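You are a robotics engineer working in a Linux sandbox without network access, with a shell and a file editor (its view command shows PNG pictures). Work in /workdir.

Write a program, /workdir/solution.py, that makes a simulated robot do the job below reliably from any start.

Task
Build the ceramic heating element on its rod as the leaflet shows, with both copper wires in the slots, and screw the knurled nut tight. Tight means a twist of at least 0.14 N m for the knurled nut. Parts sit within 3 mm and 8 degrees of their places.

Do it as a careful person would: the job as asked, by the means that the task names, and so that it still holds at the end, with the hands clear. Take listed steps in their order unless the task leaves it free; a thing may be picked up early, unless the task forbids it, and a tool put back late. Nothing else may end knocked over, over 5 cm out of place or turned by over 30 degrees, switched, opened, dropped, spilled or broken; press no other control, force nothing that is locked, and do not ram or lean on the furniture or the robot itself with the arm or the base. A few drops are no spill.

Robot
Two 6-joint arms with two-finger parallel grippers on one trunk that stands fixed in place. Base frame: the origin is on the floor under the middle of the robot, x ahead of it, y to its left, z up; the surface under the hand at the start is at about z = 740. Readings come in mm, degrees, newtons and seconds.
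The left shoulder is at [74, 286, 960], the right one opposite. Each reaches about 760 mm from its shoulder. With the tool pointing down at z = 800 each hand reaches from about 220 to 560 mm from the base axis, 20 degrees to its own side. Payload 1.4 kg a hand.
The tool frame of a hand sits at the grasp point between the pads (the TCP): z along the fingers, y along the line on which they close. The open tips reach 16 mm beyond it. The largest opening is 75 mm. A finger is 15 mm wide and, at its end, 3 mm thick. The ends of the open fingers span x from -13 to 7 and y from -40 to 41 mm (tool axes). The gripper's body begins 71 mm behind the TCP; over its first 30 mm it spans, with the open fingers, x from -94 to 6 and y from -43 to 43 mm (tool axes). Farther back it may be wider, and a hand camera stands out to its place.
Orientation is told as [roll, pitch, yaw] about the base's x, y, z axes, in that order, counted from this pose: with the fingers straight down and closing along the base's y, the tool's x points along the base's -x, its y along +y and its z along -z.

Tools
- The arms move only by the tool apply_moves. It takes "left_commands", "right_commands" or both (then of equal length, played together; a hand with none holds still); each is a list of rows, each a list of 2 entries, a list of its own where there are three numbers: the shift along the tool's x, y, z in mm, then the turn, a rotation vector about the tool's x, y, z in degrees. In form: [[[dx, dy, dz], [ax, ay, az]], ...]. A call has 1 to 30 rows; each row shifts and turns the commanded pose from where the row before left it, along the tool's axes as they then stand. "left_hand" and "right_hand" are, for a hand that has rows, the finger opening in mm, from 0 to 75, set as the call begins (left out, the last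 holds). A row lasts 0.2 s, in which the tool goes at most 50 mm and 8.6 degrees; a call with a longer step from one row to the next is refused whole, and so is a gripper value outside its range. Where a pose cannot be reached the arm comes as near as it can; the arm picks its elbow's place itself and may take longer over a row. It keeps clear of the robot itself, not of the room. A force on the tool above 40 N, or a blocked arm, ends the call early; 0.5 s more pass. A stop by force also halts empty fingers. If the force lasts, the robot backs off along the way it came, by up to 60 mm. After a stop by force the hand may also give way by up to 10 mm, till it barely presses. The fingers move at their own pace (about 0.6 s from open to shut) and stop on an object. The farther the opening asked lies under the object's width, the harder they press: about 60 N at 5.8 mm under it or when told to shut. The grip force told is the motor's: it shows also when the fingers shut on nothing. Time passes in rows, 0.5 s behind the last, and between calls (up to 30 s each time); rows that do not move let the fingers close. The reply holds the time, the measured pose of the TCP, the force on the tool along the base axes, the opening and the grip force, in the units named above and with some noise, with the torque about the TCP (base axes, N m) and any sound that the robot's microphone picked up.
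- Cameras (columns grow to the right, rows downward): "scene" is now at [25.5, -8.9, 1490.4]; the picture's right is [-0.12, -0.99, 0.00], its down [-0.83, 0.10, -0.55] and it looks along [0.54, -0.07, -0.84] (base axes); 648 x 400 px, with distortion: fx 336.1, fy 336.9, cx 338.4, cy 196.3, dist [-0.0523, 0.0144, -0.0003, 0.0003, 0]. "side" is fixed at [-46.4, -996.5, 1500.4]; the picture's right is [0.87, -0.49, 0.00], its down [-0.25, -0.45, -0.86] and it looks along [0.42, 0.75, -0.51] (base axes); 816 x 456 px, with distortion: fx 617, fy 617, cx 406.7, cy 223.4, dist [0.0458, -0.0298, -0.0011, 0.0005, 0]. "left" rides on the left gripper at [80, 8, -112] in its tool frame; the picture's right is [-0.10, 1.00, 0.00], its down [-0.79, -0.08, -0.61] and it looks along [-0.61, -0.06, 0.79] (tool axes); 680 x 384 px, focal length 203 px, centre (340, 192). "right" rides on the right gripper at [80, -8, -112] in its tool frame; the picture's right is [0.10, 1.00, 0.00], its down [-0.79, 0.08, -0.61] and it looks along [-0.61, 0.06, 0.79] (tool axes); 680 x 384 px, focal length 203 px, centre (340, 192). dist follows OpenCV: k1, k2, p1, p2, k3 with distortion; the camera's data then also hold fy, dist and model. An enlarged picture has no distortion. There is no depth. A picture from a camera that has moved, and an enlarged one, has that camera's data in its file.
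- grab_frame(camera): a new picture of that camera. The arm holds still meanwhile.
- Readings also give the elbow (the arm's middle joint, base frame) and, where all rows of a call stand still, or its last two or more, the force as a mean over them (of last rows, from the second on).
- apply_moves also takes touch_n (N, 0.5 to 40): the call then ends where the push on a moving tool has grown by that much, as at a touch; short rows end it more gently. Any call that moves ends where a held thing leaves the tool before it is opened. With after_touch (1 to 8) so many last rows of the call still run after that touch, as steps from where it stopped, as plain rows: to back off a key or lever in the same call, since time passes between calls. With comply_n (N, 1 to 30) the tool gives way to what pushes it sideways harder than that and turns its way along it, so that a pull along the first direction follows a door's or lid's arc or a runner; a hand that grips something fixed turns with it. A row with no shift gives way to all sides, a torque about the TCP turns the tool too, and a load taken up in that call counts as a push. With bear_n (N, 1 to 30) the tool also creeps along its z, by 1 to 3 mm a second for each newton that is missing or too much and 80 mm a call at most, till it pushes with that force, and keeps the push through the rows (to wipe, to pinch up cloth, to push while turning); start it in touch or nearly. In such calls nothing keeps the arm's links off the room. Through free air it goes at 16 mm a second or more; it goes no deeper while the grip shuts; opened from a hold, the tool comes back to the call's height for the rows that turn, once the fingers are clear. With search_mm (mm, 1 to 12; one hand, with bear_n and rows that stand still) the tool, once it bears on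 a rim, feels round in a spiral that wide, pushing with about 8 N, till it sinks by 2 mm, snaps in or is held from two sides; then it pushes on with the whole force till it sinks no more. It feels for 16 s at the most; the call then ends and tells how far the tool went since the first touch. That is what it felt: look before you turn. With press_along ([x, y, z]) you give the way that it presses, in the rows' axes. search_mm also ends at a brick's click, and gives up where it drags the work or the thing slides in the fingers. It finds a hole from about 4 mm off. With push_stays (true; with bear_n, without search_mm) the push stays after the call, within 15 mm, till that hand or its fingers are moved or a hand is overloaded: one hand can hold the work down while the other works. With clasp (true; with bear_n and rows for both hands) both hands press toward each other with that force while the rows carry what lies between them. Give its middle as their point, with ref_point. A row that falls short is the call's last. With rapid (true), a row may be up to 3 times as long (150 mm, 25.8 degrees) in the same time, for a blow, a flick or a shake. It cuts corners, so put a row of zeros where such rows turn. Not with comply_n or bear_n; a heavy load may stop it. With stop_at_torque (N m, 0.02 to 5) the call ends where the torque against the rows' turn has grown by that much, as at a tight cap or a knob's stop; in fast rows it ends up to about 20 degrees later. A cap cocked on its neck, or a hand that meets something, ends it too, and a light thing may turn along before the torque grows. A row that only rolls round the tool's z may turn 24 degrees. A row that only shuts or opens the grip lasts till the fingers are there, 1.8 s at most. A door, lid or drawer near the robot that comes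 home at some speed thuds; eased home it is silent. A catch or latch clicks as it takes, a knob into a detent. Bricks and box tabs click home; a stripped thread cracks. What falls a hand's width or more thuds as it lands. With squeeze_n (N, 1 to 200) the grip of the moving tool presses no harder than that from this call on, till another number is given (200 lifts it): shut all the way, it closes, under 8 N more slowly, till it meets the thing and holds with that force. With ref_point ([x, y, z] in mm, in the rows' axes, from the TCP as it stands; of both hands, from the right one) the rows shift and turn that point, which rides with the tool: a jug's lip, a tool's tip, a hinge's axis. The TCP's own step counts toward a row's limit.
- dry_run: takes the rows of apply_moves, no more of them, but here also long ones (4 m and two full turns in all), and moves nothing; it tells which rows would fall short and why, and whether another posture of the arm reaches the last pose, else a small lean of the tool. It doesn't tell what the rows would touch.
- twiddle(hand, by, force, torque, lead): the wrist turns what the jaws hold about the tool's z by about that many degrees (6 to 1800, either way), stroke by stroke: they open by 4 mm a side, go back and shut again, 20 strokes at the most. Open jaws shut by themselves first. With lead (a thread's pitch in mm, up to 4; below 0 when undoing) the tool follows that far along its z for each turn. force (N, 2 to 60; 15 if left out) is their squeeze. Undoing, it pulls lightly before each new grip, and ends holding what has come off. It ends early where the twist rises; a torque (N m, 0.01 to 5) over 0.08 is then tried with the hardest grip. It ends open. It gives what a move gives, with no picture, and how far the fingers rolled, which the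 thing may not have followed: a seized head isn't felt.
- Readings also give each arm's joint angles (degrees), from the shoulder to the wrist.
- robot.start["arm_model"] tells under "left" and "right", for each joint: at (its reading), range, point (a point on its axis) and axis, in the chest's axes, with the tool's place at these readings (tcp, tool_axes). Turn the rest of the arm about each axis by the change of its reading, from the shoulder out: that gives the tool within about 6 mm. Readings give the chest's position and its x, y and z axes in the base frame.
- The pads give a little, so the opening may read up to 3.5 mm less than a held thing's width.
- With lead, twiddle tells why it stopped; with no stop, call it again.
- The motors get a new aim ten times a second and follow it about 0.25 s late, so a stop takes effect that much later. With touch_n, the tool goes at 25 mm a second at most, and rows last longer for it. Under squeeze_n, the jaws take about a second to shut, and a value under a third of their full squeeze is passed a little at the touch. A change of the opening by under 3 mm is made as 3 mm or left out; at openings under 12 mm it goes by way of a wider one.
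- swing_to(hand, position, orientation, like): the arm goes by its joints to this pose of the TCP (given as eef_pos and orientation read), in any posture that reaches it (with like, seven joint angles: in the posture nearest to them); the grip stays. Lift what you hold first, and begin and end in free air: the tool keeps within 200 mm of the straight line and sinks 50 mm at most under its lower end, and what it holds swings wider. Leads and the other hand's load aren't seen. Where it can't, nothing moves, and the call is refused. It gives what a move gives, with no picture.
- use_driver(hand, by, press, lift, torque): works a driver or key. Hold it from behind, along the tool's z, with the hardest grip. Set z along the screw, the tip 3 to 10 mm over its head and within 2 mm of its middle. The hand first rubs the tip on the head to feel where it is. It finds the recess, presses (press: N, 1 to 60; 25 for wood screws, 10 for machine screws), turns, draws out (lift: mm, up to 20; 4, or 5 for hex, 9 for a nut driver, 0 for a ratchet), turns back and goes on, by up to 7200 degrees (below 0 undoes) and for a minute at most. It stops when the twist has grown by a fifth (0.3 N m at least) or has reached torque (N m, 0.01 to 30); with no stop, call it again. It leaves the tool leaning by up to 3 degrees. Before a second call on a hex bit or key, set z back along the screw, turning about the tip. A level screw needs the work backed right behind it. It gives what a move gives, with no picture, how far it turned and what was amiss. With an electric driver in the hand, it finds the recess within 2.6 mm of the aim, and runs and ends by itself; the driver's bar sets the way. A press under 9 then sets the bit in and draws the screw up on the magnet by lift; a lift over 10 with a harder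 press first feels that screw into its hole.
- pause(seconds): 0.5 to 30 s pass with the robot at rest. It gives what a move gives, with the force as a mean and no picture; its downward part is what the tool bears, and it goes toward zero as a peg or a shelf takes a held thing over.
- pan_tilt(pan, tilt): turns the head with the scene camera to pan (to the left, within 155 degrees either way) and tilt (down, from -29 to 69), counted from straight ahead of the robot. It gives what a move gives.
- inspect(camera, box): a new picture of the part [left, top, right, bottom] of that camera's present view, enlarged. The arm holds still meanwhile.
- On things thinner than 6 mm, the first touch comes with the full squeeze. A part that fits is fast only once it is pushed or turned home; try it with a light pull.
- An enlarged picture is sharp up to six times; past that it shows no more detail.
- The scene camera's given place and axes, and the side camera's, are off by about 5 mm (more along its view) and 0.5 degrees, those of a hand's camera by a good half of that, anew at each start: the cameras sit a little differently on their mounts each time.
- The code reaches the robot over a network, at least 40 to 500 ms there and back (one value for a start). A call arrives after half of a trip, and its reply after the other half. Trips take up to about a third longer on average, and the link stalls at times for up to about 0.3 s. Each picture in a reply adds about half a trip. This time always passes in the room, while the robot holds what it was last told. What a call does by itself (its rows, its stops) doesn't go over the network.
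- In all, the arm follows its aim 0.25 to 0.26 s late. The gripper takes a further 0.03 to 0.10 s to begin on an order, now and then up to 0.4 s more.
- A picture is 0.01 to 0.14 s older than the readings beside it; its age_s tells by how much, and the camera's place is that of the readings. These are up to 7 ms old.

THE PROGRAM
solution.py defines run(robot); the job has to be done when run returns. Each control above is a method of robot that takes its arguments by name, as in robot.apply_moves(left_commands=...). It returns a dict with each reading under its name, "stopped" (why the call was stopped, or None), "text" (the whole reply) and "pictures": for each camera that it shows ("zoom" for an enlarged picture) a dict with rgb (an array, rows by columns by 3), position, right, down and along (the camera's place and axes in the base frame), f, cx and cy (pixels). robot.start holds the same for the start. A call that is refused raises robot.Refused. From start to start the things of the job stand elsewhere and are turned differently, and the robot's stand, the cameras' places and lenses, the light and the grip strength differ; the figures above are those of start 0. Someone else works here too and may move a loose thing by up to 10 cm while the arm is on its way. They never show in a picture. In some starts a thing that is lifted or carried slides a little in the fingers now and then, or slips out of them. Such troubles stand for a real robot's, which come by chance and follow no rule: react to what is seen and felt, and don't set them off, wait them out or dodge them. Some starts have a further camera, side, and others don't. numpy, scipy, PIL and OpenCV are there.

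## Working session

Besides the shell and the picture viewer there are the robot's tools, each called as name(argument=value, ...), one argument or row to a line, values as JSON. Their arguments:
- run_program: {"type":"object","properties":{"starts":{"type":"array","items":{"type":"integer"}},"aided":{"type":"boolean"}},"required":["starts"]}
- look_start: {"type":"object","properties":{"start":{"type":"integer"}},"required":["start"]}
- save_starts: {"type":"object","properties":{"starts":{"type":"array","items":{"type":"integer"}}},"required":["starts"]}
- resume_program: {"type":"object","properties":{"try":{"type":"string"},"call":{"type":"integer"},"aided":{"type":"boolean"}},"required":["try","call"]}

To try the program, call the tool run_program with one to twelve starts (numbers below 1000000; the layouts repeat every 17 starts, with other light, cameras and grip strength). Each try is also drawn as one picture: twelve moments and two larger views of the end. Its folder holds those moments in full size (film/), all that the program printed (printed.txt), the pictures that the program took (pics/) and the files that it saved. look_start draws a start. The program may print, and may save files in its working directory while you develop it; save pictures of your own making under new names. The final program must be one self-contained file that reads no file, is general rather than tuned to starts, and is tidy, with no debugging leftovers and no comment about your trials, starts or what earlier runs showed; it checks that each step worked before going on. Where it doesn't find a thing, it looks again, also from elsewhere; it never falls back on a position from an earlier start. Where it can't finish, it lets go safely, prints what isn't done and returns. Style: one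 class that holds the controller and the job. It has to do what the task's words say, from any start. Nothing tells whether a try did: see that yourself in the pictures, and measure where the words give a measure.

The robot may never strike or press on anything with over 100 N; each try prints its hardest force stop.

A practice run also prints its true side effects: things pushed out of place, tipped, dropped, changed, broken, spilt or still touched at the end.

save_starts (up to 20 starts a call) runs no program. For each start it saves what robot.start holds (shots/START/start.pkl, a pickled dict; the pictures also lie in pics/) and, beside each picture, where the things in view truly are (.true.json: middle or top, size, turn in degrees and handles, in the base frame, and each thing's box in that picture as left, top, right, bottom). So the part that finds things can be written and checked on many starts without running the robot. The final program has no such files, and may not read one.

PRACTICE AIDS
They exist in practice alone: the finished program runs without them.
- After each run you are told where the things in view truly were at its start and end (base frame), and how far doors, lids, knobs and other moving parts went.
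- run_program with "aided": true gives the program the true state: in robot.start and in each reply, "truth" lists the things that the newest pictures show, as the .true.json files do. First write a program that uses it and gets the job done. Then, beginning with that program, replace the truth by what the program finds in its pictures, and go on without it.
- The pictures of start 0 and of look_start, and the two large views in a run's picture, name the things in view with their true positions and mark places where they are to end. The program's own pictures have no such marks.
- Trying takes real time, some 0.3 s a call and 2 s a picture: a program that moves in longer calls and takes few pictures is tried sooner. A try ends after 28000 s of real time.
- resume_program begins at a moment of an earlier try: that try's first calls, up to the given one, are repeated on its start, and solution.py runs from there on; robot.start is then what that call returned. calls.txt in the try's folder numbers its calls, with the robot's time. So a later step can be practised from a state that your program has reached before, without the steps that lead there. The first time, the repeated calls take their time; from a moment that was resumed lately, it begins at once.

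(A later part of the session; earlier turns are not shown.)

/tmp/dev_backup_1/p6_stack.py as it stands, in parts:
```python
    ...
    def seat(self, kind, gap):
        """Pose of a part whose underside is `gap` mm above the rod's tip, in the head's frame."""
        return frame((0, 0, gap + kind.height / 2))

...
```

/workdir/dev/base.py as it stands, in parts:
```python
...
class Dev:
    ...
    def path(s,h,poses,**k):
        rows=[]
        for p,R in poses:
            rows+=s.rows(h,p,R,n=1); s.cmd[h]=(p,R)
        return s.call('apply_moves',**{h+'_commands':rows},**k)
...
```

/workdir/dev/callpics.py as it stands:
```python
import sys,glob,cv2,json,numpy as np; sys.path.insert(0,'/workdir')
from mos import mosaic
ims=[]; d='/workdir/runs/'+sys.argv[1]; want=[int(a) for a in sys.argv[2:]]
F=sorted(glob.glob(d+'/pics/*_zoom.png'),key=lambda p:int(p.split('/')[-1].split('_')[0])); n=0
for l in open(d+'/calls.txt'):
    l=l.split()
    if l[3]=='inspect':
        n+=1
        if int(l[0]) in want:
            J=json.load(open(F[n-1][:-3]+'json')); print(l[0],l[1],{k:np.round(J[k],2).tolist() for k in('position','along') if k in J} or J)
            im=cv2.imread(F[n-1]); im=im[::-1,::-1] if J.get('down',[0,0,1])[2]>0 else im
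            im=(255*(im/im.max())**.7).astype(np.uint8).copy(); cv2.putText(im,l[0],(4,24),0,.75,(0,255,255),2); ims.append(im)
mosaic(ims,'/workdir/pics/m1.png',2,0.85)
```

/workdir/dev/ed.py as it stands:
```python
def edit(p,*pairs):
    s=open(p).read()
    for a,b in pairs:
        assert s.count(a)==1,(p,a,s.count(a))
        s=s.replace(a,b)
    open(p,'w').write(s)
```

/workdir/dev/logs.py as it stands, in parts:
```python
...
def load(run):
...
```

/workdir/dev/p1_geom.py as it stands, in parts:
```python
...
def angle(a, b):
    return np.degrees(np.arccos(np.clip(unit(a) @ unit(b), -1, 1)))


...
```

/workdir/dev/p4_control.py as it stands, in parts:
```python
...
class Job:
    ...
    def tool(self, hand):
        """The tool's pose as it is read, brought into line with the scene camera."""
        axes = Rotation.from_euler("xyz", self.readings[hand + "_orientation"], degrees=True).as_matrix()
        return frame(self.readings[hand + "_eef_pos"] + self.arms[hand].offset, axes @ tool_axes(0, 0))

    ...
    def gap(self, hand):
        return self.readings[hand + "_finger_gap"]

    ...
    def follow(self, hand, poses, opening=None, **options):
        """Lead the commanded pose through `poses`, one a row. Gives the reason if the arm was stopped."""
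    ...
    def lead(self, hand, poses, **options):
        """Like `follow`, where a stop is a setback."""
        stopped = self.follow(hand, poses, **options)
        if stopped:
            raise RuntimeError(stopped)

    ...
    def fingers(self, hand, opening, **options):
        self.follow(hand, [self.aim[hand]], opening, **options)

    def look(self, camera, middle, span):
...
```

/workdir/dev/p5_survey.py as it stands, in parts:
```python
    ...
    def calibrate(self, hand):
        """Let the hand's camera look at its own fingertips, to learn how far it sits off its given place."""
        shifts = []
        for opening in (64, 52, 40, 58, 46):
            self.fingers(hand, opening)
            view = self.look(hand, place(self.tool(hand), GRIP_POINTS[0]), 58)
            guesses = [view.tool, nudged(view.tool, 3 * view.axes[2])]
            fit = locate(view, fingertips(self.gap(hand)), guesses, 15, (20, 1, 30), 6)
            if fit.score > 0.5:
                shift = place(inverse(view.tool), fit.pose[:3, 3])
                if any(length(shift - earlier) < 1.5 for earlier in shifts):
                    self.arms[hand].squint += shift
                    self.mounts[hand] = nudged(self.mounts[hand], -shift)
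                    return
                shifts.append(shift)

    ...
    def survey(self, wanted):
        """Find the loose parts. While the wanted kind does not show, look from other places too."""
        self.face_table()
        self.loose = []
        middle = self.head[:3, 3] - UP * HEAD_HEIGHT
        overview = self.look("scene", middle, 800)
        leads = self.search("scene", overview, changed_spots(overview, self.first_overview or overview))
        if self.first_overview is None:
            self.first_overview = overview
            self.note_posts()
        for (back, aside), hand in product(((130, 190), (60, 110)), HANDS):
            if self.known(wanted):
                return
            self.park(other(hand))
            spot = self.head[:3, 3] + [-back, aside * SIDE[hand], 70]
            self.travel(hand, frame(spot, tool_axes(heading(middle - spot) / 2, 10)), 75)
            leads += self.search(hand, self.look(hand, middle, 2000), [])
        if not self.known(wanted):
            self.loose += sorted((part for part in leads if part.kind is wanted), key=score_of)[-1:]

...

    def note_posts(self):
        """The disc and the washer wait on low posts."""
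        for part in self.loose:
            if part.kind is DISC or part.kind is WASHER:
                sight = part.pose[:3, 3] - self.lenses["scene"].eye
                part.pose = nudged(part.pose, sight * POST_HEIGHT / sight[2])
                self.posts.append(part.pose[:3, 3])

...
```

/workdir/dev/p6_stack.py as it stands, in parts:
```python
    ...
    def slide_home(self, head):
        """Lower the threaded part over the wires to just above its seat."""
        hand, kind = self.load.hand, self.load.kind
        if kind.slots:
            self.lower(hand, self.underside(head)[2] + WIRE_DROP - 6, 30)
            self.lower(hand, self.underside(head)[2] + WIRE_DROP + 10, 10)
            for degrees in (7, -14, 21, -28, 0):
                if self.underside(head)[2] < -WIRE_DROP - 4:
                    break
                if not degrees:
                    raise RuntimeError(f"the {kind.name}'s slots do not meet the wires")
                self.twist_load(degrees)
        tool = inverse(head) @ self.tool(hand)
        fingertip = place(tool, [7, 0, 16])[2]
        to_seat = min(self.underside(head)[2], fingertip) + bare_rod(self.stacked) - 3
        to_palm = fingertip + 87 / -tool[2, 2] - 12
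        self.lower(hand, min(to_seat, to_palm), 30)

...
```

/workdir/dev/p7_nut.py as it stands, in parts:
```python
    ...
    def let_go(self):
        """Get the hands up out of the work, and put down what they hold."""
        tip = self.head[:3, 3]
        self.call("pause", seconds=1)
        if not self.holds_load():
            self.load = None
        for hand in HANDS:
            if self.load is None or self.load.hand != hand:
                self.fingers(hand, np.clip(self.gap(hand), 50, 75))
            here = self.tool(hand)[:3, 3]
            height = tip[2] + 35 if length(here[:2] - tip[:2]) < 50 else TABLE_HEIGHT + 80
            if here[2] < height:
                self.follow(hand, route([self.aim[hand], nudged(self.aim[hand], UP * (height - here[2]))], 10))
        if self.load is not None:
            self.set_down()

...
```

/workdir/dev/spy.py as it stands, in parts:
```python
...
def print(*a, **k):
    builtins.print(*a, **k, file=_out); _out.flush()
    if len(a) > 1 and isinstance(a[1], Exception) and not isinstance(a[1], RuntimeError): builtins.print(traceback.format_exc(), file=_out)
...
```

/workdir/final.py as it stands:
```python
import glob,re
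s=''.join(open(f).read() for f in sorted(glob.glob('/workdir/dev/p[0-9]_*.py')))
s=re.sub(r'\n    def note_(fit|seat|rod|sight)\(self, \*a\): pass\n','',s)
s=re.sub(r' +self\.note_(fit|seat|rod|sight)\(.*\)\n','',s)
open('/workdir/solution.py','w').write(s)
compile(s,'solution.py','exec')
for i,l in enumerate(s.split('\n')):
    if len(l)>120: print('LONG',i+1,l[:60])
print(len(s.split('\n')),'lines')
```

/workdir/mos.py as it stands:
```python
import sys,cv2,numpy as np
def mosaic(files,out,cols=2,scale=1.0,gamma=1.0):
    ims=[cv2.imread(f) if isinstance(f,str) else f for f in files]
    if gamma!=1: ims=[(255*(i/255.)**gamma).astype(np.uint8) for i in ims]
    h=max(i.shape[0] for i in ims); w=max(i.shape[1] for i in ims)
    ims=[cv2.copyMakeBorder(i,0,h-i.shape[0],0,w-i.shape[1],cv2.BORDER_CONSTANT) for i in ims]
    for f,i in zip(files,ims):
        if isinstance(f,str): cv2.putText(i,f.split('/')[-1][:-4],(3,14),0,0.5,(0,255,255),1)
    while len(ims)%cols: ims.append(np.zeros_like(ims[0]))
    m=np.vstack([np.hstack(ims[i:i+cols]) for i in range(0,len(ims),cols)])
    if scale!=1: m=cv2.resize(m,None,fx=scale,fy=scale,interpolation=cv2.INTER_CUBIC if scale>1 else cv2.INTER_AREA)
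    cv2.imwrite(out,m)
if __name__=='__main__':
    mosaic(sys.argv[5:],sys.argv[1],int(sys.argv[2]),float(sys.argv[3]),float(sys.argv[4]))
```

resume_program(
  try="032_start303",
  call=445,
)

```text
start 303: the program ran to its end; ended at 1340 s after 0 calls; force stops 1, the hardest at 40 N; side effects: none; picture: runs/033_start303/film.png
truly, at the start (base frame, mm): cold spacer middle [582.0, 95.0, 763.0], turned 87.0 degrees; wound bobbin middle [632.0, 46.0, 766.0], turned 94.0 degrees; wound bobbin middle [465.0, 260.0, 766.0], turned -172.0 degrees; wound bobbin middle [560.0, 293.0, 754.0], turned 68.0 degrees; end disc middle [550.0, -210.0, 767.0], turned -90.0 degrees; thick washer middle [460.0, -110.0, 763.0], turned -90.0 degrees; knurled nut middle [361.0, -113.0, 747.0], turned -15.0 degrees; blue t-shirt middle [472.0, -448.0, 784.0], its own corners (two of the hem, then the upper outer ends) [[378.0, -456.0, 743.0], [482.0, -429.0, 742.0], [391.0, -576.0, 752.0], [403.0, -388.0, 741.0]], the middle of its top edge [582.0, -479.0, 744.0], 12% lying open; folded blue t-shirt middle [381.0, -802.0, 769.0], turned -89.0 degrees; folded blue t-shirt middle [387.0, -798.0, 749.0], turned -91.0 degrees
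truly, at the end (base frame, mm): cold spacer middle [520.0, -1.0, 789.0], turned 90.0 degrees; wound bobbin middle [466.0, -207.0, 766.0], turned 117.0 degrees; wound bobbin middle [519.0, 0.0, 814.0], turned 90.0 degrees; wound bobbin middle [519.0, 0.0, 842.0], turned 86.0 degrees; end disc middle [550.0, -210.0, 767.0], turned -90.0 degrees; thick washer middle [460.0, -110.0, 763.0], turned -90.0 degrees; knurled nut middle [361.0, -113.0, 747.0], turned -15.0 degrees; blue t-shirt middle [472.0, -448.0, 784.0], its own corners (two of the hem, then the upper outer ends) [[378.0, -456.0, 743.0], [482.0, -429.0, 742.0], [391.0, -576.0, 752.0], [403.0, -388.0, 741.0]], the middle of its top edge [582.0, -479.0, 744.0], 12% lying open
None [0.7, -0.3, 0.5] [233.8, 372.7, 1000.6]
```

```bash
cd /workdir && sed -n '403,434p' runs/032_start303/calls.txt | awk '{printf "%s %s %s; ",$1,$2,substr($4,1,3)}'; python3 dev/callpics.py 032_start303 406 411 417 419 422 366
```

```text
403 1261.6 dry; 404 1264.5 app; 405 1269.8 app; 406 1270.2 ins; 407 1271.8 app; 408 1276.0 app; 409 1279.8 app; 410 1283.8 app; 411 1284.2 ins; 412 1288.3 app; 413 1288.7 ins; 414 1290.5 app; 415 1294.4 app; 416 1298.3 app; 417 1298.7 ins; 418 1302.8 app; 419 1303.4 ins; 420 1305.9 app; 421 1307.9 app; 422 1308.2 ins; 423 1312.8 app; 424 1314.3 app; 425 1315.7 app; 426 1317.0 app; 427 1318.3 app; 428 1319.4 app; 429 1320.7 app; 430 1322.6 app; 431 1327.1 app; 432 1327.5 ins; 433 1328.3 ins; 434 1329.3 ins; 366 1096.0 {'position': [495.8, 86.9, 880.0], 'along': [0.89, -0.41, -0.21]}
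406 1270.2 {'position': [590.1, -111.0, 844.7], 'along': [0.19, 0.98, -0.09]}
411 1284.2 {'position': [578.6, -119.0, 827.5], 'along': [0.2, 0.98, 0.01]}
417 1298.7 {'position': [579.2, -122.5, 799.0], 'along': [0.2, 0.98, 0.01]}
419 1303.4 {'position': [577.5, -124.2, 798.6], 'along': [0.2, 0.98, 0.01]}
422 1308.2 {'position': [573.6, -126.2, 839.6], 'along': [0.2, 0.98, -0.02]}
```

View /workdir/pics/m1.png

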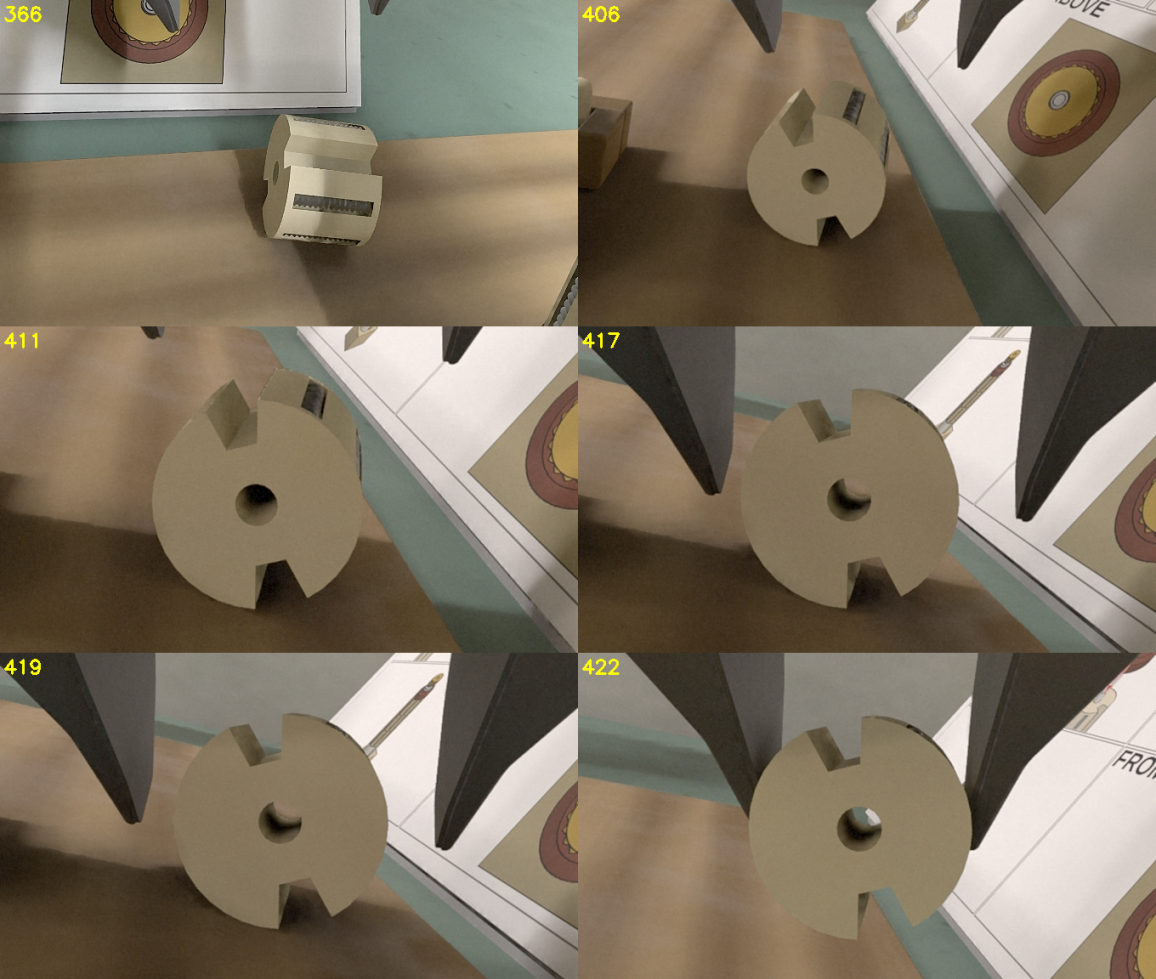

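resume_program(
  try="032_start303",
  call=250,
)

```text
start 303: the program ran to its end; ended at 713 s after 0 calls; force stops 1, the hardest at 40 N; side effects: ce bobbin2 is still touched; picture: runs/034_start303/film.png
truly, at the start (base frame, mm): cold spacer middle [582.0, 95.0, 763.0], turned 87.0 degrees; wound bobbin middle [632.0, 46.0, 766.0], turned 94.0 degrees; wound bobbin middle [465.0, 260.0, 766.0], turned -172.0 degrees; wound bobbin middle [560.0, 293.0, 754.0], turned 68.0 degrees; end disc middle [550.0, -210.0, 767.0], turned -90.0 degrees; thick washer middle [460.0, -110.0, 763.0], turned -90.0 degrees; knurled nut middle [361.0, -113.0, 747.0], turned -15.0 degrees; blue t-shirt middle [472.0, -448.0, 784.0], its own corners (two of the hem, then the upper outer ends) [[378.0, -456.0, 743.0], [482.0, -429.0, 742.0], [391.0, -576.0, 752.0], [403.0, -388.0, 741.0]], the middle of its top edge [582.0, -479.0, 744.0], 12% lying open; folded blue t-shirt middle [381.0, -802.0, 769.0], turned -89.0 degrees; folded blue t-shirt middle [387.0, -798.0, 749.0], turned -91.0 degrees
truly, at the end (base frame, mm): cold spacer middle [520.0, -1.0, 789.0], turned 90.0 degrees; wound bobbin middle [611.0, 7.0, 770.0], turned 165.0 degrees; wound bobbin middle [520.0, 0.0, 814.0], turned 90.0 degrees; wound bobbin middle [555.0, 294.0, 798.0], turned 68.0 degrees; end disc middle [550.0, -210.0, 767.0], turned -90.0 degrees; thick washer middle [460.0, -110.0, 763.0], turned -90.0 degrees; knurled nut middle [361.0, -113.0, 747.0], turned -15.0 degrees; dry element leaflet middle [782.0, 148.0, 873.0], turned -90.0 degrees; element head middle [520.0, 0.0, 833.0], turned -90.0 degrees; element kit board middle [520.0, 0.0, 754.0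], turned -90.0 degrees; blue t-shirt middle [472.0, -448.0, 784.0], its own corners (two of the hem, then the upper outer ends) [[378.0, -456.0, 743.0], [482.0, -429.0, 742.0], [391.0, -576.0, 752.0], [403.0, -388.0, 741.0]], the middle of its top edge [582.0, -479.0, 744.0], 12% lying open
None [-0.4, -0.1, -1.1] [556.8, 289.3, 811.6]
```

resume_program(
  try="032_start303",
  call=127,
)

```text
start 303: the program ran to its end; ended at 265 s after 0 calls; force stops 1, the hardest at 40 N; side effects: none; picture: runs/035_start303/film.png
truly, at the start (base frame, mm): cold spacer middle [582.0, 95.0, 763.0], turned 87.0 degrees; wound bobbin middle [632.0, 46.0, 766.0], turned 94.0 degrees; wound bobbin middle [465.0, 260.0, 766.0], turned -172.0 degrees; wound bobbin middle [560.0, 293.0, 754.0], turned 68.0 degrees; end disc middle [550.0, -210.0, 767.0], turned -90.0 degrees; thick washer middle [460.0, -110.0, 763.0], turned -90.0 degrees; knurled nut middle [361.0, -113.0, 747.0], turned -15.0 degrees; blue t-shirt middle [472.0, -448.0, 784.0], its own corners (two of the hem, then the upper outer ends) [[378.0, -456.0, 743.0], [482.0, -429.0, 742.0], [391.0, -576.0, 752.0], [403.0, -388.0, 741.0]], the middle of its top edge [582.0, -479.0, 744.0], 12% lying open; folded blue t-shirt middle [381.0, -802.0, 769.0], turned -89.0 degrees; folded blue t-shirt middle [387.0, -798.0, 749.0], turned -91.0 degrees
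truly, at the end (base frame, mm): cold spacer middle [520.0, 0.0, 789.0], turned 90.0 degrees; wound bobbin middle [611.0, 7.0, 770.0], turned 165.0 degrees; wound bobbin middle [465.0, 260.0, 766.0], turned -172.0 degrees; wound bobbin middle [560.0, 293.0, 754.0], turned 68.0 degrees; end disc middle [550.0, -210.0, 767.0], turned -90.0 degrees; thick washer middle [460.0, -110.0, 763.0], turned -90.0 degrees; knurled nut middle [361.0, -113.0, 747.0], turned -15.0 degrees; element head middle [520.0, 0.0, 833.0], turned -90.0 degrees; element kit board middle [520.0, 0.0, 754.0], turned -90.0 degrees; dry element leaflet middle [782.0, 148.0, 873.0], turned -90.0 degrees; blue t-shirt middle [472.0, -448.0, 784.0], its own corners (two of the hem, then the upper outer ends) [[378.0, -456.0, 743.0], [482.0, -429.0, 742.0], [391.0, -576.0, 752.0], [403.0, -388.0, 741.0]], the middle of its top edge [582.0, -479.0, 744.0], 12% lying open
stopped in row 6 (left hand): the held thing left the tool; the commanded pose is now the measured one [-1.1, 0.3, -0.8] [609.7, 35.6, 977.7]
```

resume_program(
  try="032_start303",
  call=85,
)

```text
start 303: the program ran to its end; ended at 174 s after 0 calls; force stops 1, the hardest at 40 N; side effects: none; picture: runs/036_start303/film.png
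truly, at the start (base frame, mm): cold spacer middle [582.0, 95.0, 763.0], turned 87.0 degrees; wound bobbin middle [632.0, 46.0, 766.0], turned 94.0 degrees; wound bobbin middle [465.0, 260.0, 766.0], turned -172.0 degrees; wound bobbin middle [560.0, 293.0, 754.0], turned 68.0 degrees; end disc middle [550.0, -210.0, 767.0], turned -90.0 degrees; thick washer middle [460.0, -110.0, 763.0], turned -90.0 degrees; knurled nut middle [361.0, -113.0, 747.0], turned -15.0 degrees; blue t-shirt middle [472.0, -448.0, 784.0], its own corners (two of the hem, then the upper outer ends) [[378.0, -456.0, 743.0], [482.0, -429.0, 742.0], [391.0, -576.0, 752.0], [403.0, -388.0, 741.0]], the middle of its top edge [582.0, -479.0, 744.0], 12% lying open; folded blue t-shirt middle [381.0, -802.0, 769.0], turned -89.0 degrees; folded blue t-shirt middle [387.0, -798.0, 749.0], turned -91.0 degrees
truly, at the end (base frame, mm): cold spacer middle [520.0, 0.0, 789.0], turned 90.0 degrees; wound bobbin middle [631.0, 37.0, 766.0], turned 99.0 degrees; wound bobbin middle [465.0, 260.0, 766.0], turned -172.0 degrees; wound bobbin middle [560.0, 293.0, 754.0], turned 68.0 degrees; end disc middle [550.0, -210.0, 767.0], turned -90.0 degrees; thick washer middle [460.0, -110.0, 763.0], turned -90.0 degrees; knurled nut middle [361.0, -113.0, 747.0], turned -15.0 degrees; element head middle [520.0, 0.0, 833.0], turned -90.0 degrees; dry element leaflet middle [782.0, 148.0, 873.0], turned -90.0 degrees; element kit board middle [520.0, 0.0, 754.0], turned -90.0 degrees; blue t-shirt middle [472.0, -448.0, 784.0], its own corners (two of the hem, then the upper outer ends) [[378.0, -456.0, 743.0], [482.0, -429.0, 742.0], [391.0, -576.0, 752.0], [403.0, -388.0, 741.0]], the middle of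 its top edge [582.0, -479.0, 744.0], 12% lying open
stopped in row 4 (left hand): the held thing left the tool; the commanded pose is now the measured one [0.0, -0.3, 0.0] [628.4, 41.2, 940.2]
```

resume_program(
  try="032_start303",
  call=30,
)

```text
start 303: the program ran to its end; ended at 52 s after 0 calls; force stops 0; side effects: none; picture: runs/037_start303/film.png
truly, at the start (base frame, mm): cold spacer middle [582.0, 95.0, 763.0], turned 87.0 degrees; wound bobbin middle [632.0, 46.0, 766.0], turned 94.0 degrees; wound bobbin middle [465.0, 260.0, 766.0], turned -172.0 degrees; wound bobbin middle [560.0, 293.0, 754.0], turned 68.0 degrees; end disc middle [550.0, -210.0, 767.0], turned -90.0 degrees; thick washer middle [460.0, -110.0, 763.0], turned -90.0 degrees; knurled nut middle [361.0, -113.0, 747.0], turned -15.0 degrees; blue t-shirt middle [472.0, -448.0, 784.0], its own corners (two of the hem, then the upper outer ends) [[378.0, -456.0, 743.0], [482.0, -429.0, 742.0], [391.0, -576.0, 752.0], [403.0, -388.0, 741.0]], the middle of its top edge [582.0, -479.0, 744.0], 12% lying open; folded blue t-shirt middle [381.0, -802.0, 769.0], turned -89.0 degrees; folded blue t-shirt middle [387.0, -798.0, 749.0], turned -91.0 degrees
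truly, at the end (base frame, mm): cold spacer middle [582.0, 95.0, 763.0], turned 87.0 degrees; wound bobbin middle [632.0, 46.0, 766.0], turned 94.0 degrees; wound bobbin middle [465.0, 260.0, 766.0], turned -172.0 degrees; wound bobbin middle [560.0, 293.0, 754.0], turned 68.0 degrees; end disc middle [550.0, -210.0, 767.0], turned -90.0 degrees; thick washer middle [460.0, -110.0, 763.0], turned -90.0 degrees; knurled nut middle [361.0, -113.0, 747.0], turned -15.0 degrees; element head middle [520.0, 0.0, 833.0], turned -90.0 degrees; element kit board middle [520.0, 0.0, 754.0], turned -90.0 degrees; dry element leaflet middle [782.0, 148.0, 873.0], turned -90.0 degrees; blue t-shirt middle [472.0, -448.0, 784.0], its own corners (two of the hem, then the upper outer ends) [[378.0, -456.0, 743.0], [482.0, -429.0, 742.0], [391.0, -576.0, 752.0], [403.0, -388.0, 741.0]], the middle of its top edge [582.0, -479.0, 744.0], 12% lying open
None [0.2, -0.5, -0.6] [227.8, 370.2, 995.6]
```

resume_program(
  try="032_start303",
  call=84,
)

```text
start 303: the program ran to its end; ended at 171 s after 0 calls; force stops 1, the hardest at 40 N; side effects: ce bobbin0 is still touched; picture: runs/038_start303/film.png
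truly, at the start (base frame, mm): cold spacer middle [582.0, 95.0, 763.0], turned 87.0 degrees; wound bobbin middle [632.0, 46.0, 766.0], turned 94.0 degrees; wound bobbin middle [465.0, 260.0, 766.0], turned -172.0 degrees; wound bobbin middle [560.0, 293.0, 754.0], turned 68.0 degrees; end disc middle [550.0, -210.0, 767.0], turned -90.0 degrees; thick washer middle [460.0, -110.0, 763.0], turned -90.0 degrees; knurled nut middle [361.0, -113.0, 747.0], turned -15.0 degrees; blue t-shirt middle [472.0, -448.0, 784.0], its own corners (two of the hem, then the upper outer ends) [[378.0, -456.0, 743.0], [482.0, -429.0, 742.0], [391.0, -576.0, 752.0], [403.0, -388.0, 741.0]], the middle of its top edge [582.0, -479.0, 744.0], 12% lying open; folded blue t-shirt middle [381.0, -802.0, 769.0], turned -89.0 degrees; folded blue t-shirt middle [387.0, -798.0, 749.0], turned -91.0 degrees
truly, at the end (base frame, mm): cold spacer middle [520.0, 0.0, 789.0], turned 90.0 degrees; wound bobbin middle [624.0, 49.0, 801.0], turned 94.0 degrees; wound bobbin middle [465.0, 260.0, 766.0], turned -172.0 degrees; wound bobbin middle [560.0, 293.0, 754.0], turned 68.0 degrees; end disc middle [550.0, -210.0, 767.0], turned -90.0 degrees; thick washer middle [460.0, -110.0, 763.0], turned -90.0 degrees; knurled nut middle [361.0, -113.0, 747.0], turned -15.0 degrees; element head middle [520.0, 0.0, 833.0], turned -90.0 degrees; element kit board middle [520.0, 0.0, 754.0], turned -90.0 degrees; dry element leaflet middle [782.0, 148.0, 873.0], turned -90.0 degrees; blue t-shirt middle [472.0, -448.0, 784.0], its own corners (two of the hem, then the upper outer ends) [[378.0, -456.0, 743.0], [482.0, -429.0, 742.0], [391.0, -576.0, 752.0], [403.0, -388.0, 741.0]], the middle of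 its top edge [582.0, -479.0, 744.0], 12% lying open
None [0.2, -0.3, -1.8] [620.4, 44.1, 823.3]
```

```bash
cd /workdir && sed -n '31,85p' runs/032_start303/calls.txt | awk '{printf "%s %.1f %s; ",$1,$2-p,substr($4,1,1); p=$2}'; python3 dev/callpics.py 032_start303 33 41 44 60 81 84; cat > solution.py <<'E'
def run(robot):
    print(robot.start["text"][:600])
E
```

```text
31 55.8 a; 32 4.3 a; 33 0.6 i; 34 1.7 a; 35 3.9 a; 36 0.4 i; 37 1.7 a; 38 3.9 a; 39 3.9 a; 40 4.0 a; 41 0.4 i; 42 2.4 a; 43 1.9 a; 44 0.3 i; 45 3.2 a; 46 0.4 i; 47 0.7 i; 48 2.4 a; 49 3.9 a; 50 3.9 a; 51 0.4 i; 52 0.6 i; 53 0.9 i; 54 4.1 a; 55 3.9 a; 56 3.9 a; 57 3.9 a; 58 3.9 a; 59 2.1 a; 60 0.4 i; 61 2.0 a; 62 1.1 a; 63 1.3 a; 64 1.1 a; 65 2.1 a; 66 2.1 a; 67 1.3 a; 68 1.1 a; 69 1.3 a; 70 1.7 a; 71 4.5 a; 72 0.4 i; 73 4.0 d; 74 6.0 a; 75 0.4 i; 76 1.6 a; 77 3.9 a; 78 0.5 i; 79 1.7 a; 80 3.9 a; 81 0.4 i; 82 2.4 a; 83 1.9 a; 84 0.4 i; 85 3.2 a; 33 60.7 {'position': [467.5, 159.8, 853.2], 'along': [0.85, -0.51, -0.11]}
41 80.6 {'position': [458.9, 158.0, 797.1], 'along': [0.87, -0.49, -0.06]}
44 85.2 {'position': [452.7, 160.4, 841.6], 'along': [0.87, -0.49, -0.08]}
60 123.8 {'position': [391.5, 53.6, 954.2], 'along': [0.89, -0.45, -0.08]}
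81 166.2 {'position': [504.2, 100.7, 800.4], 'along': [0.89, -0.45, -0.05]}
84 170.9 {'position': [497.7, 103.6, 840.8], 'along': [0.89, -0.45, -0.09]}
```

View /workdir/pics/m1.png

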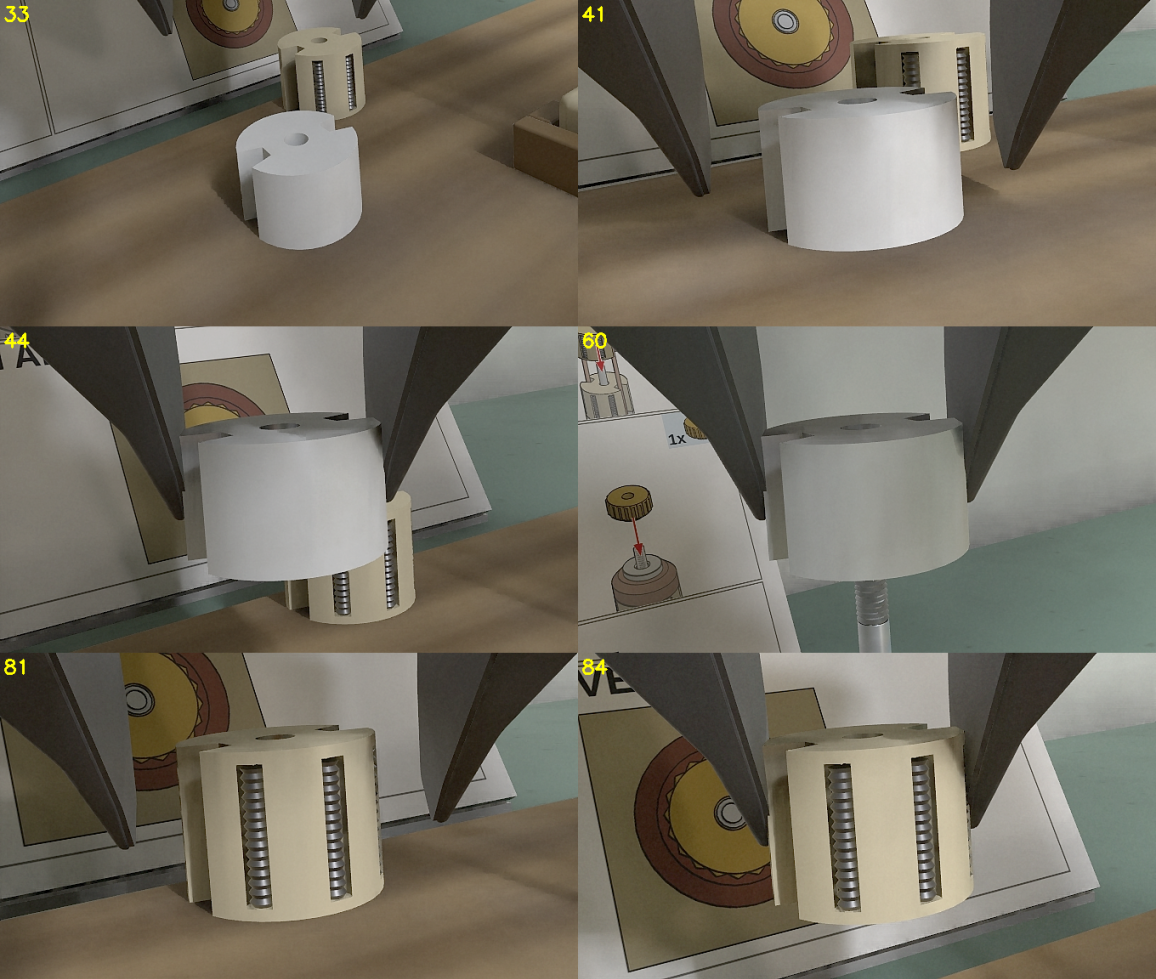

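resume_program(
  try="032_start303",
  call=42,
)

```text
start 303: the program ran to its end; ended at 83 s after 0 calls; force stops 0; side effects: ce spacer is still touched; picture: runs/039_start303/film.png
truly, at the start (base frame, mm): cold spacer middle [582.0, 95.0, 763.0], turned 87.0 degrees; wound bobbin middle [632.0, 46.0, 766.0], turned 94.0 degrees; wound bobbin middle [465.0, 260.0, 766.0], turned -172.0 degrees; wound bobbin middle [560.0, 293.0, 754.0], turned 68.0 degrees; end disc middle [550.0, -210.0, 767.0], turned -90.0 degrees; thick washer middle [460.0, -110.0, 763.0], turned -90.0 degrees; knurled nut middle [361.0, -113.0, 747.0], turned -15.0 degrees; blue t-shirt middle [472.0, -448.0, 784.0], its own corners (two of the hem, then the upper outer ends) [[378.0, -456.0, 743.0], [482.0, -429.0, 742.0], [391.0, -576.0, 752.0], [403.0, -388.0, 741.0]], the middle of its top edge [582.0, -479.0, 744.0], 12% lying open; folded blue t-shirt middle [381.0, -802.0, 769.0], turned -89.0 degrees; folded blue t-shirt middle [387.0, -798.0, 749.0], turned -91.0 degrees
truly, at the end (base frame, mm): cold spacer middle [582.0, 95.0, 763.0], turned 87.0 degrees; wound bobbin middle [632.0, 46.0, 766.0], turned 94.0 degrees; wound bobbin middle [465.0, 260.0, 766.0], turned -172.0 degrees; wound bobbin middle [560.0, 293.0, 754.0], turned 68.0 degrees; end disc middle [550.0, -210.0, 767.0], turned -90.0 degrees; thick washer middle [460.0, -110.0, 763.0], turned -90.0 degrees; knurled nut middle [361.0, -113.0, 747.0], turned -15.0 degrees; element head middle [520.0, 0.0, 833.0], turned -90.0 degrees; element kit board middle [520.0, 0.0, 754.0], turned -90.0 degrees; dry element leaflet middle [782.0, 148.0, 873.0], turned -90.0 degrees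; blue t-shirt middle [472.0, -448.0, 784.0], its own corners (two of the hem, then the upper outer ends) [[378.0, -456.0, 743.0], [482.0, -429.0, 742.0], [391.0, -576.0, 752.0], [403.0, -388.0, 741.0]], the middle of its top edge [582.0, -479.0, 744.0], 12% lying open
t: 83.0
left_eef_pos: [578.6, 92.1, 783.9]
left_orientation: [-2.5, -49.0, -24.2]
left_force: [0.4, -0.4, 0.0]
left_mean force: [0.46, -0.35, -0.23]
left_moment: [0.01, -0.03, -0.03]
left_finger_gap: 34.6
left_finger_force: 19.6
left_joint angles: [20.5, 47.5, 0.0, 96.6, -13.0, 84.6, -2.5]
left_elbow: [260.9, 225.0, 1138.0]
right_eef_pos: [232.7, -368.1, 996.0]
right_orientation: [-0.5, -14.3, -15.1]
right_force: [0.5, 0.3, -0.1]
right_mean force: [-0.03, 0.36, -0.78]
right_moment: [0.02, -0.02, 0.0]
right_finger_gap: 75.0
right_finger_force: 0.2
right_joint angles: [-21.0, -22.5, 0.0, 118.0,
```

```bash
cd /workdir && cat > solution.py <<'E'
def run(robot):
    print(robot.start["stopped"], [(k[5:], v) for k, v in robot.start.items() if k.startswith("left_")][:7])
E
cat > dev/t53.py <<'E'
import pickle,glob,numpy as np
for d in sorted(glob.glob('runs/031_*')+glob.glob('runs/027_*')):
    L=pickle.load(open(d+'/log.pkl','rb'))
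    F=sorted(((round(float(np.linalg.norm(e[2][h+'_force']))),i) for i,e in enumerate(L) for h in('left','right') if h+'_force' in e[2]),reverse=True)
    S=[int(l.split()[0][1:]) for l in open(d+'/out.txt') if 'STEP' in l]
    print(d[-3:],F[:4],'before nut',[f for f in F if f[1]<S[-1]][:3],S[:3])
E
python3 dev/t53.py
```

```text
204 [(5, 136), (4, 476), (4, 475), (4, 311)] before nut [(5, 136), (4, 154), (4, 153)] [22, 61, 96]
205 [(4, 374), (4, 356), (4, 323), (4, 320)] before nut [(3, 260), (3, 257), (3, 248)] [25, 65, 102]
206 [(4, 456), (4, 395), (4, 392), (3, 495)] before nut [(3, 255), (3, 152), (3, 26)] [30, 65, 99]
208 [(6, 290), (6, 278), (6, 275), (6, 273)] before nut [(6, 290), (6, 278), (6, 275)] [27, 62, 97]
209 [(5, 542), (5, 488), (4, 523), (4, 520)] before nut [(4, 326), (3, 339), (3, 324)] [16, 56, 74]
210 [(4, 532), (4, 524), (4, 521), (4, 501)] before nut [(3, 302), (3, 297), (3, 290)] [28, 70, 109]
214 [(6, 154), (5, 155), (4, 510), (4, 506)] before nut [(6, 154), (5, 155), (3, 298)] [20, 60, 97]
216 [(14, 215), (13, 214), (11, 131), (10, 213)] before nut [(14, 215), (13, 214), (11, 131)] [24, 62, 105]
217 [(5, 480), (5, 476), (5, 453), (5, 446)] before nut [(4, 139), (4, 69), (3, 224)] [28, 67, 102]
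218 [(11, 145), (6, 469), (5, 388), (5, 166)] before nut [(11, 145), (5, 166), (5, 143)] [20, 61, 103]
219 [(6, 505), (6, 451), (5, 480), (5, 479)] before nut [(4, 271), (3, 272), (3, 164)] [17, 56, 72]
220 [(7, 359), (6, 360), (6, 355), (6, 353)] before nut [(7, 359), (6, 360), (6, 355)] [23, 50, 101]
238 [(4, 550), (4, 549), (4, 522), (4, 489)] before nut [(4, 158), (3, 319), (3, 261)] [32, 75, 113]
241 [(5, 489), (5, 469), (5, 435), (5, 412)] before nut [(3, 261), (3, 258), (3, 249)] [29, 63, 99]
242 [(5, 55), (4, 544), (4, 536), (4, 534)] before nut [(5, 55), (4, 316), (4, 197)] [27, 114, 154]
243 [(7, 167), (6, 166), (5, 564), (4, 565)] before nut [(7, 167), (6, 166), (3, 303)] [28, 67, 104]
245 [(4, 501), (4, 472), (4, 469), (4, 441)] before nut [(3, 41), (3, 23), (3, 15)] [29, 67, 102]
246 [(4, 530), (4, 497), (4, 480), (4, 478)] before nut [(4, 46), (3, 200), (3, 195)] [30, 70, 106]
247 [(4, 546), (4, 453), (4, 258), (4, 146)] before nut [(4, 258), (4, 146), (4, 128)] [26, 64, 124]
248 [(4, 536), (4, 530), (4, 497), (4, 449)] before nut [(4, 200), (4, 108), (3, 149)] [32, 70, 110]
249 [(4, 490), (4, 464), (4, 439), (3, 524)] before nut [(3, 94), (2, 298), (2, 297)] [28, 44, 90]
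251 [(5, 485), (5, 483), (4, 510), (4, 508)] before nut [(3, 326), (3, 296), (3, 272)] [34, 75, 113]
252 [(5, 693), (5, 692), (5, 662), (5, 633)] before nut [(3, 472), (3, 398), (3, 397)] [29, 69, 106]
254 [(4, 797), (4, 794), (4, 772), (4, 768)] before nut [(4, 493), (4, 492), (4, 454)] [33, 61, 114]
```

resume_program(
  try="032_start303",
  call=69,
)

```text
start 303: the program ran to its end; ended at 137 s after 0 calls; force stops 1, the hardest at 40 N; side effects: ce head is still touched; picture: runs/040_start303/film.png
truly, at the start (base frame, mm): cold spacer middle [582.0, 95.0, 763.0], turned 87.0 degrees; wound bobbin middle [632.0, 46.0, 766.0], turned 94.0 degrees; wound bobbin middle [465.0, 260.0, 766.0], turned -172.0 degrees; wound bobbin middle [560.0, 293.0, 754.0], turned 68.0 degrees; end disc middle [550.0, -210.0, 767.0], turned -90.0 degrees; thick washer middle [460.0, -110.0, 763.0], turned -90.0 degrees; knurled nut middle [361.0, -113.0, 747.0], turned -15.0 degrees; blue t-shirt middle [472.0, -448.0, 784.0], its own corners (two of the hem, then the upper outer ends) [[378.0, -456.0, 743.0], [482.0, -429.0, 742.0], [391.0, -576.0, 752.0], [403.0, -388.0, 741.0]], the middle of its top edge [582.0, -479.0, 744.0], 12% lying open; folded blue t-shirt middle [381.0, -802.0, 769.0], turned -89.0 degrees; folded blue t-shirt middle [387.0, -798.0, 749.0], turned -91.0 degrees
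truly, at the end (base frame, mm): cold spacer middle [521.0, 0.0, 789.0], turned 90.0 degrees; wound bobbin middle [632.0, 46.0, 766.0], turned 94.0 degrees; wound bobbin middle [465.0, 260.0, 766.0], turned -172.0 degrees; wound bobbin middle [560.0, 293.0, 754.0], turned 68.0 degrees; end disc middle [550.0, -210.0, 767.0], turned -90.0 degrees; thick washer middle [460.0, -110.0, 763.0], turned -90.0 degrees; knurled nut middle [361.0, -113.0, 747.0], turned -15.0 degrees; element head middle [522.0, 0.0, 833.0], turned -90.0 degrees; element kit board middle [520.0, 0.0, 754.0], turned -90.0 degrees; dry element leaflet middle [782.0, 148.0, 873.0], turned -90.0 degrees; blue t-shirt middle [472.0, -448.0, 784.0], its own corners (two of the hem, then the upper outer ends) [[378.0, -456.0, 743.0], [482.0, -429.0, 742.0], [391.0, -576.0, 752.0], [403.0, -388.0, 741.0]], the middle of its top edge [582.0, -479.0, 744.0], 12% lying open
stopped in row 1 (left hand): the force on the tool passed its limit at 40 N (the readings are from after the stop); the commanded pose is now the measured one [('eef_pos', [520.1, -11.0, 837.5]), ('orientation', [-4.6, -49.6, -19.3]), ('force', [0.4, -0.3, 1.3]), ('mean force', [-1.79, 1.08, 2.35]), ('moment', [-0.03, -0.04, -0.03]), ('finger_gap', 56.5), ('finger_force', 0.1)]
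```

```bash
cd /workdir && python3 - <<'E'
import sys; sys.path.insert(0,'dev')
from ed import edit
edit('dev/p6_stack.py',
('''        to_palm = fingertip + 87 / -tool[2, 2] - 12
''','''        to_palm = fingertip + np.interp(angle(tool[:3, 2], -UP), [27, 46, 60], [85, 104, 125])
'''),
('''        """Lower the threaded part over the wires to just above its seat."""
''','''        """Lower the threaded part over the wires to just above its seat, or till the rod's tip nears the palm."""
'''),
('''        self.fingers(hand, opening)
        self.load = None
''','''        self.load = None
        self.fingers(hand, opening)
'''))
edit('dev/p4_control.py',
('''        self.follow(hand, [self.aim[hand]], opening, **options)
''','''        self.lead(hand, [self.aim[hand]], opening=opening, **options)
'''))
edit('dev/p7_nut.py',
('''                self.fingers(hand, np.clip(self.gap(hand), 50, 75))
''','''                self.follow(hand, [self.aim[hand]], np.clip(self.gap(hand), 50, 75))
'''))
edit('dev/p5_survey.py',('            self.note_posts()\n','            self.mark_posts()\n'),('def note_posts','def mark_posts'))
E
cat > dev/t54.py <<'E'
import pickle,glob,numpy as np,collections
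C=collections.Counter()
for d in sorted(glob.glob('runs/031_*')+glob.glob('runs/027_*')+glob.glob('runs/028_*')):
    for e in pickle.load(open(d+'/log.pkl','rb')):
        for h in('left','right'):
            if h+'_hand' in e[1] and len(e[1].get(h+'_commands',[]))==1: C[(str(e[2]['stopped'])[:60],'out of reach' in e[2]['text'])]+=1
print(C)
E
python3 dev/t54.py; python3 final.py && cp solution.py bak/final_b.py
```

```text
Counter({('None', False): 2078, ('stopped in row 1 (left hand): the held thing left the tool; ', False): 1, ('stopped in row 1 (right hand): the held thing left the tool;', False): 1})
1550 lines
```

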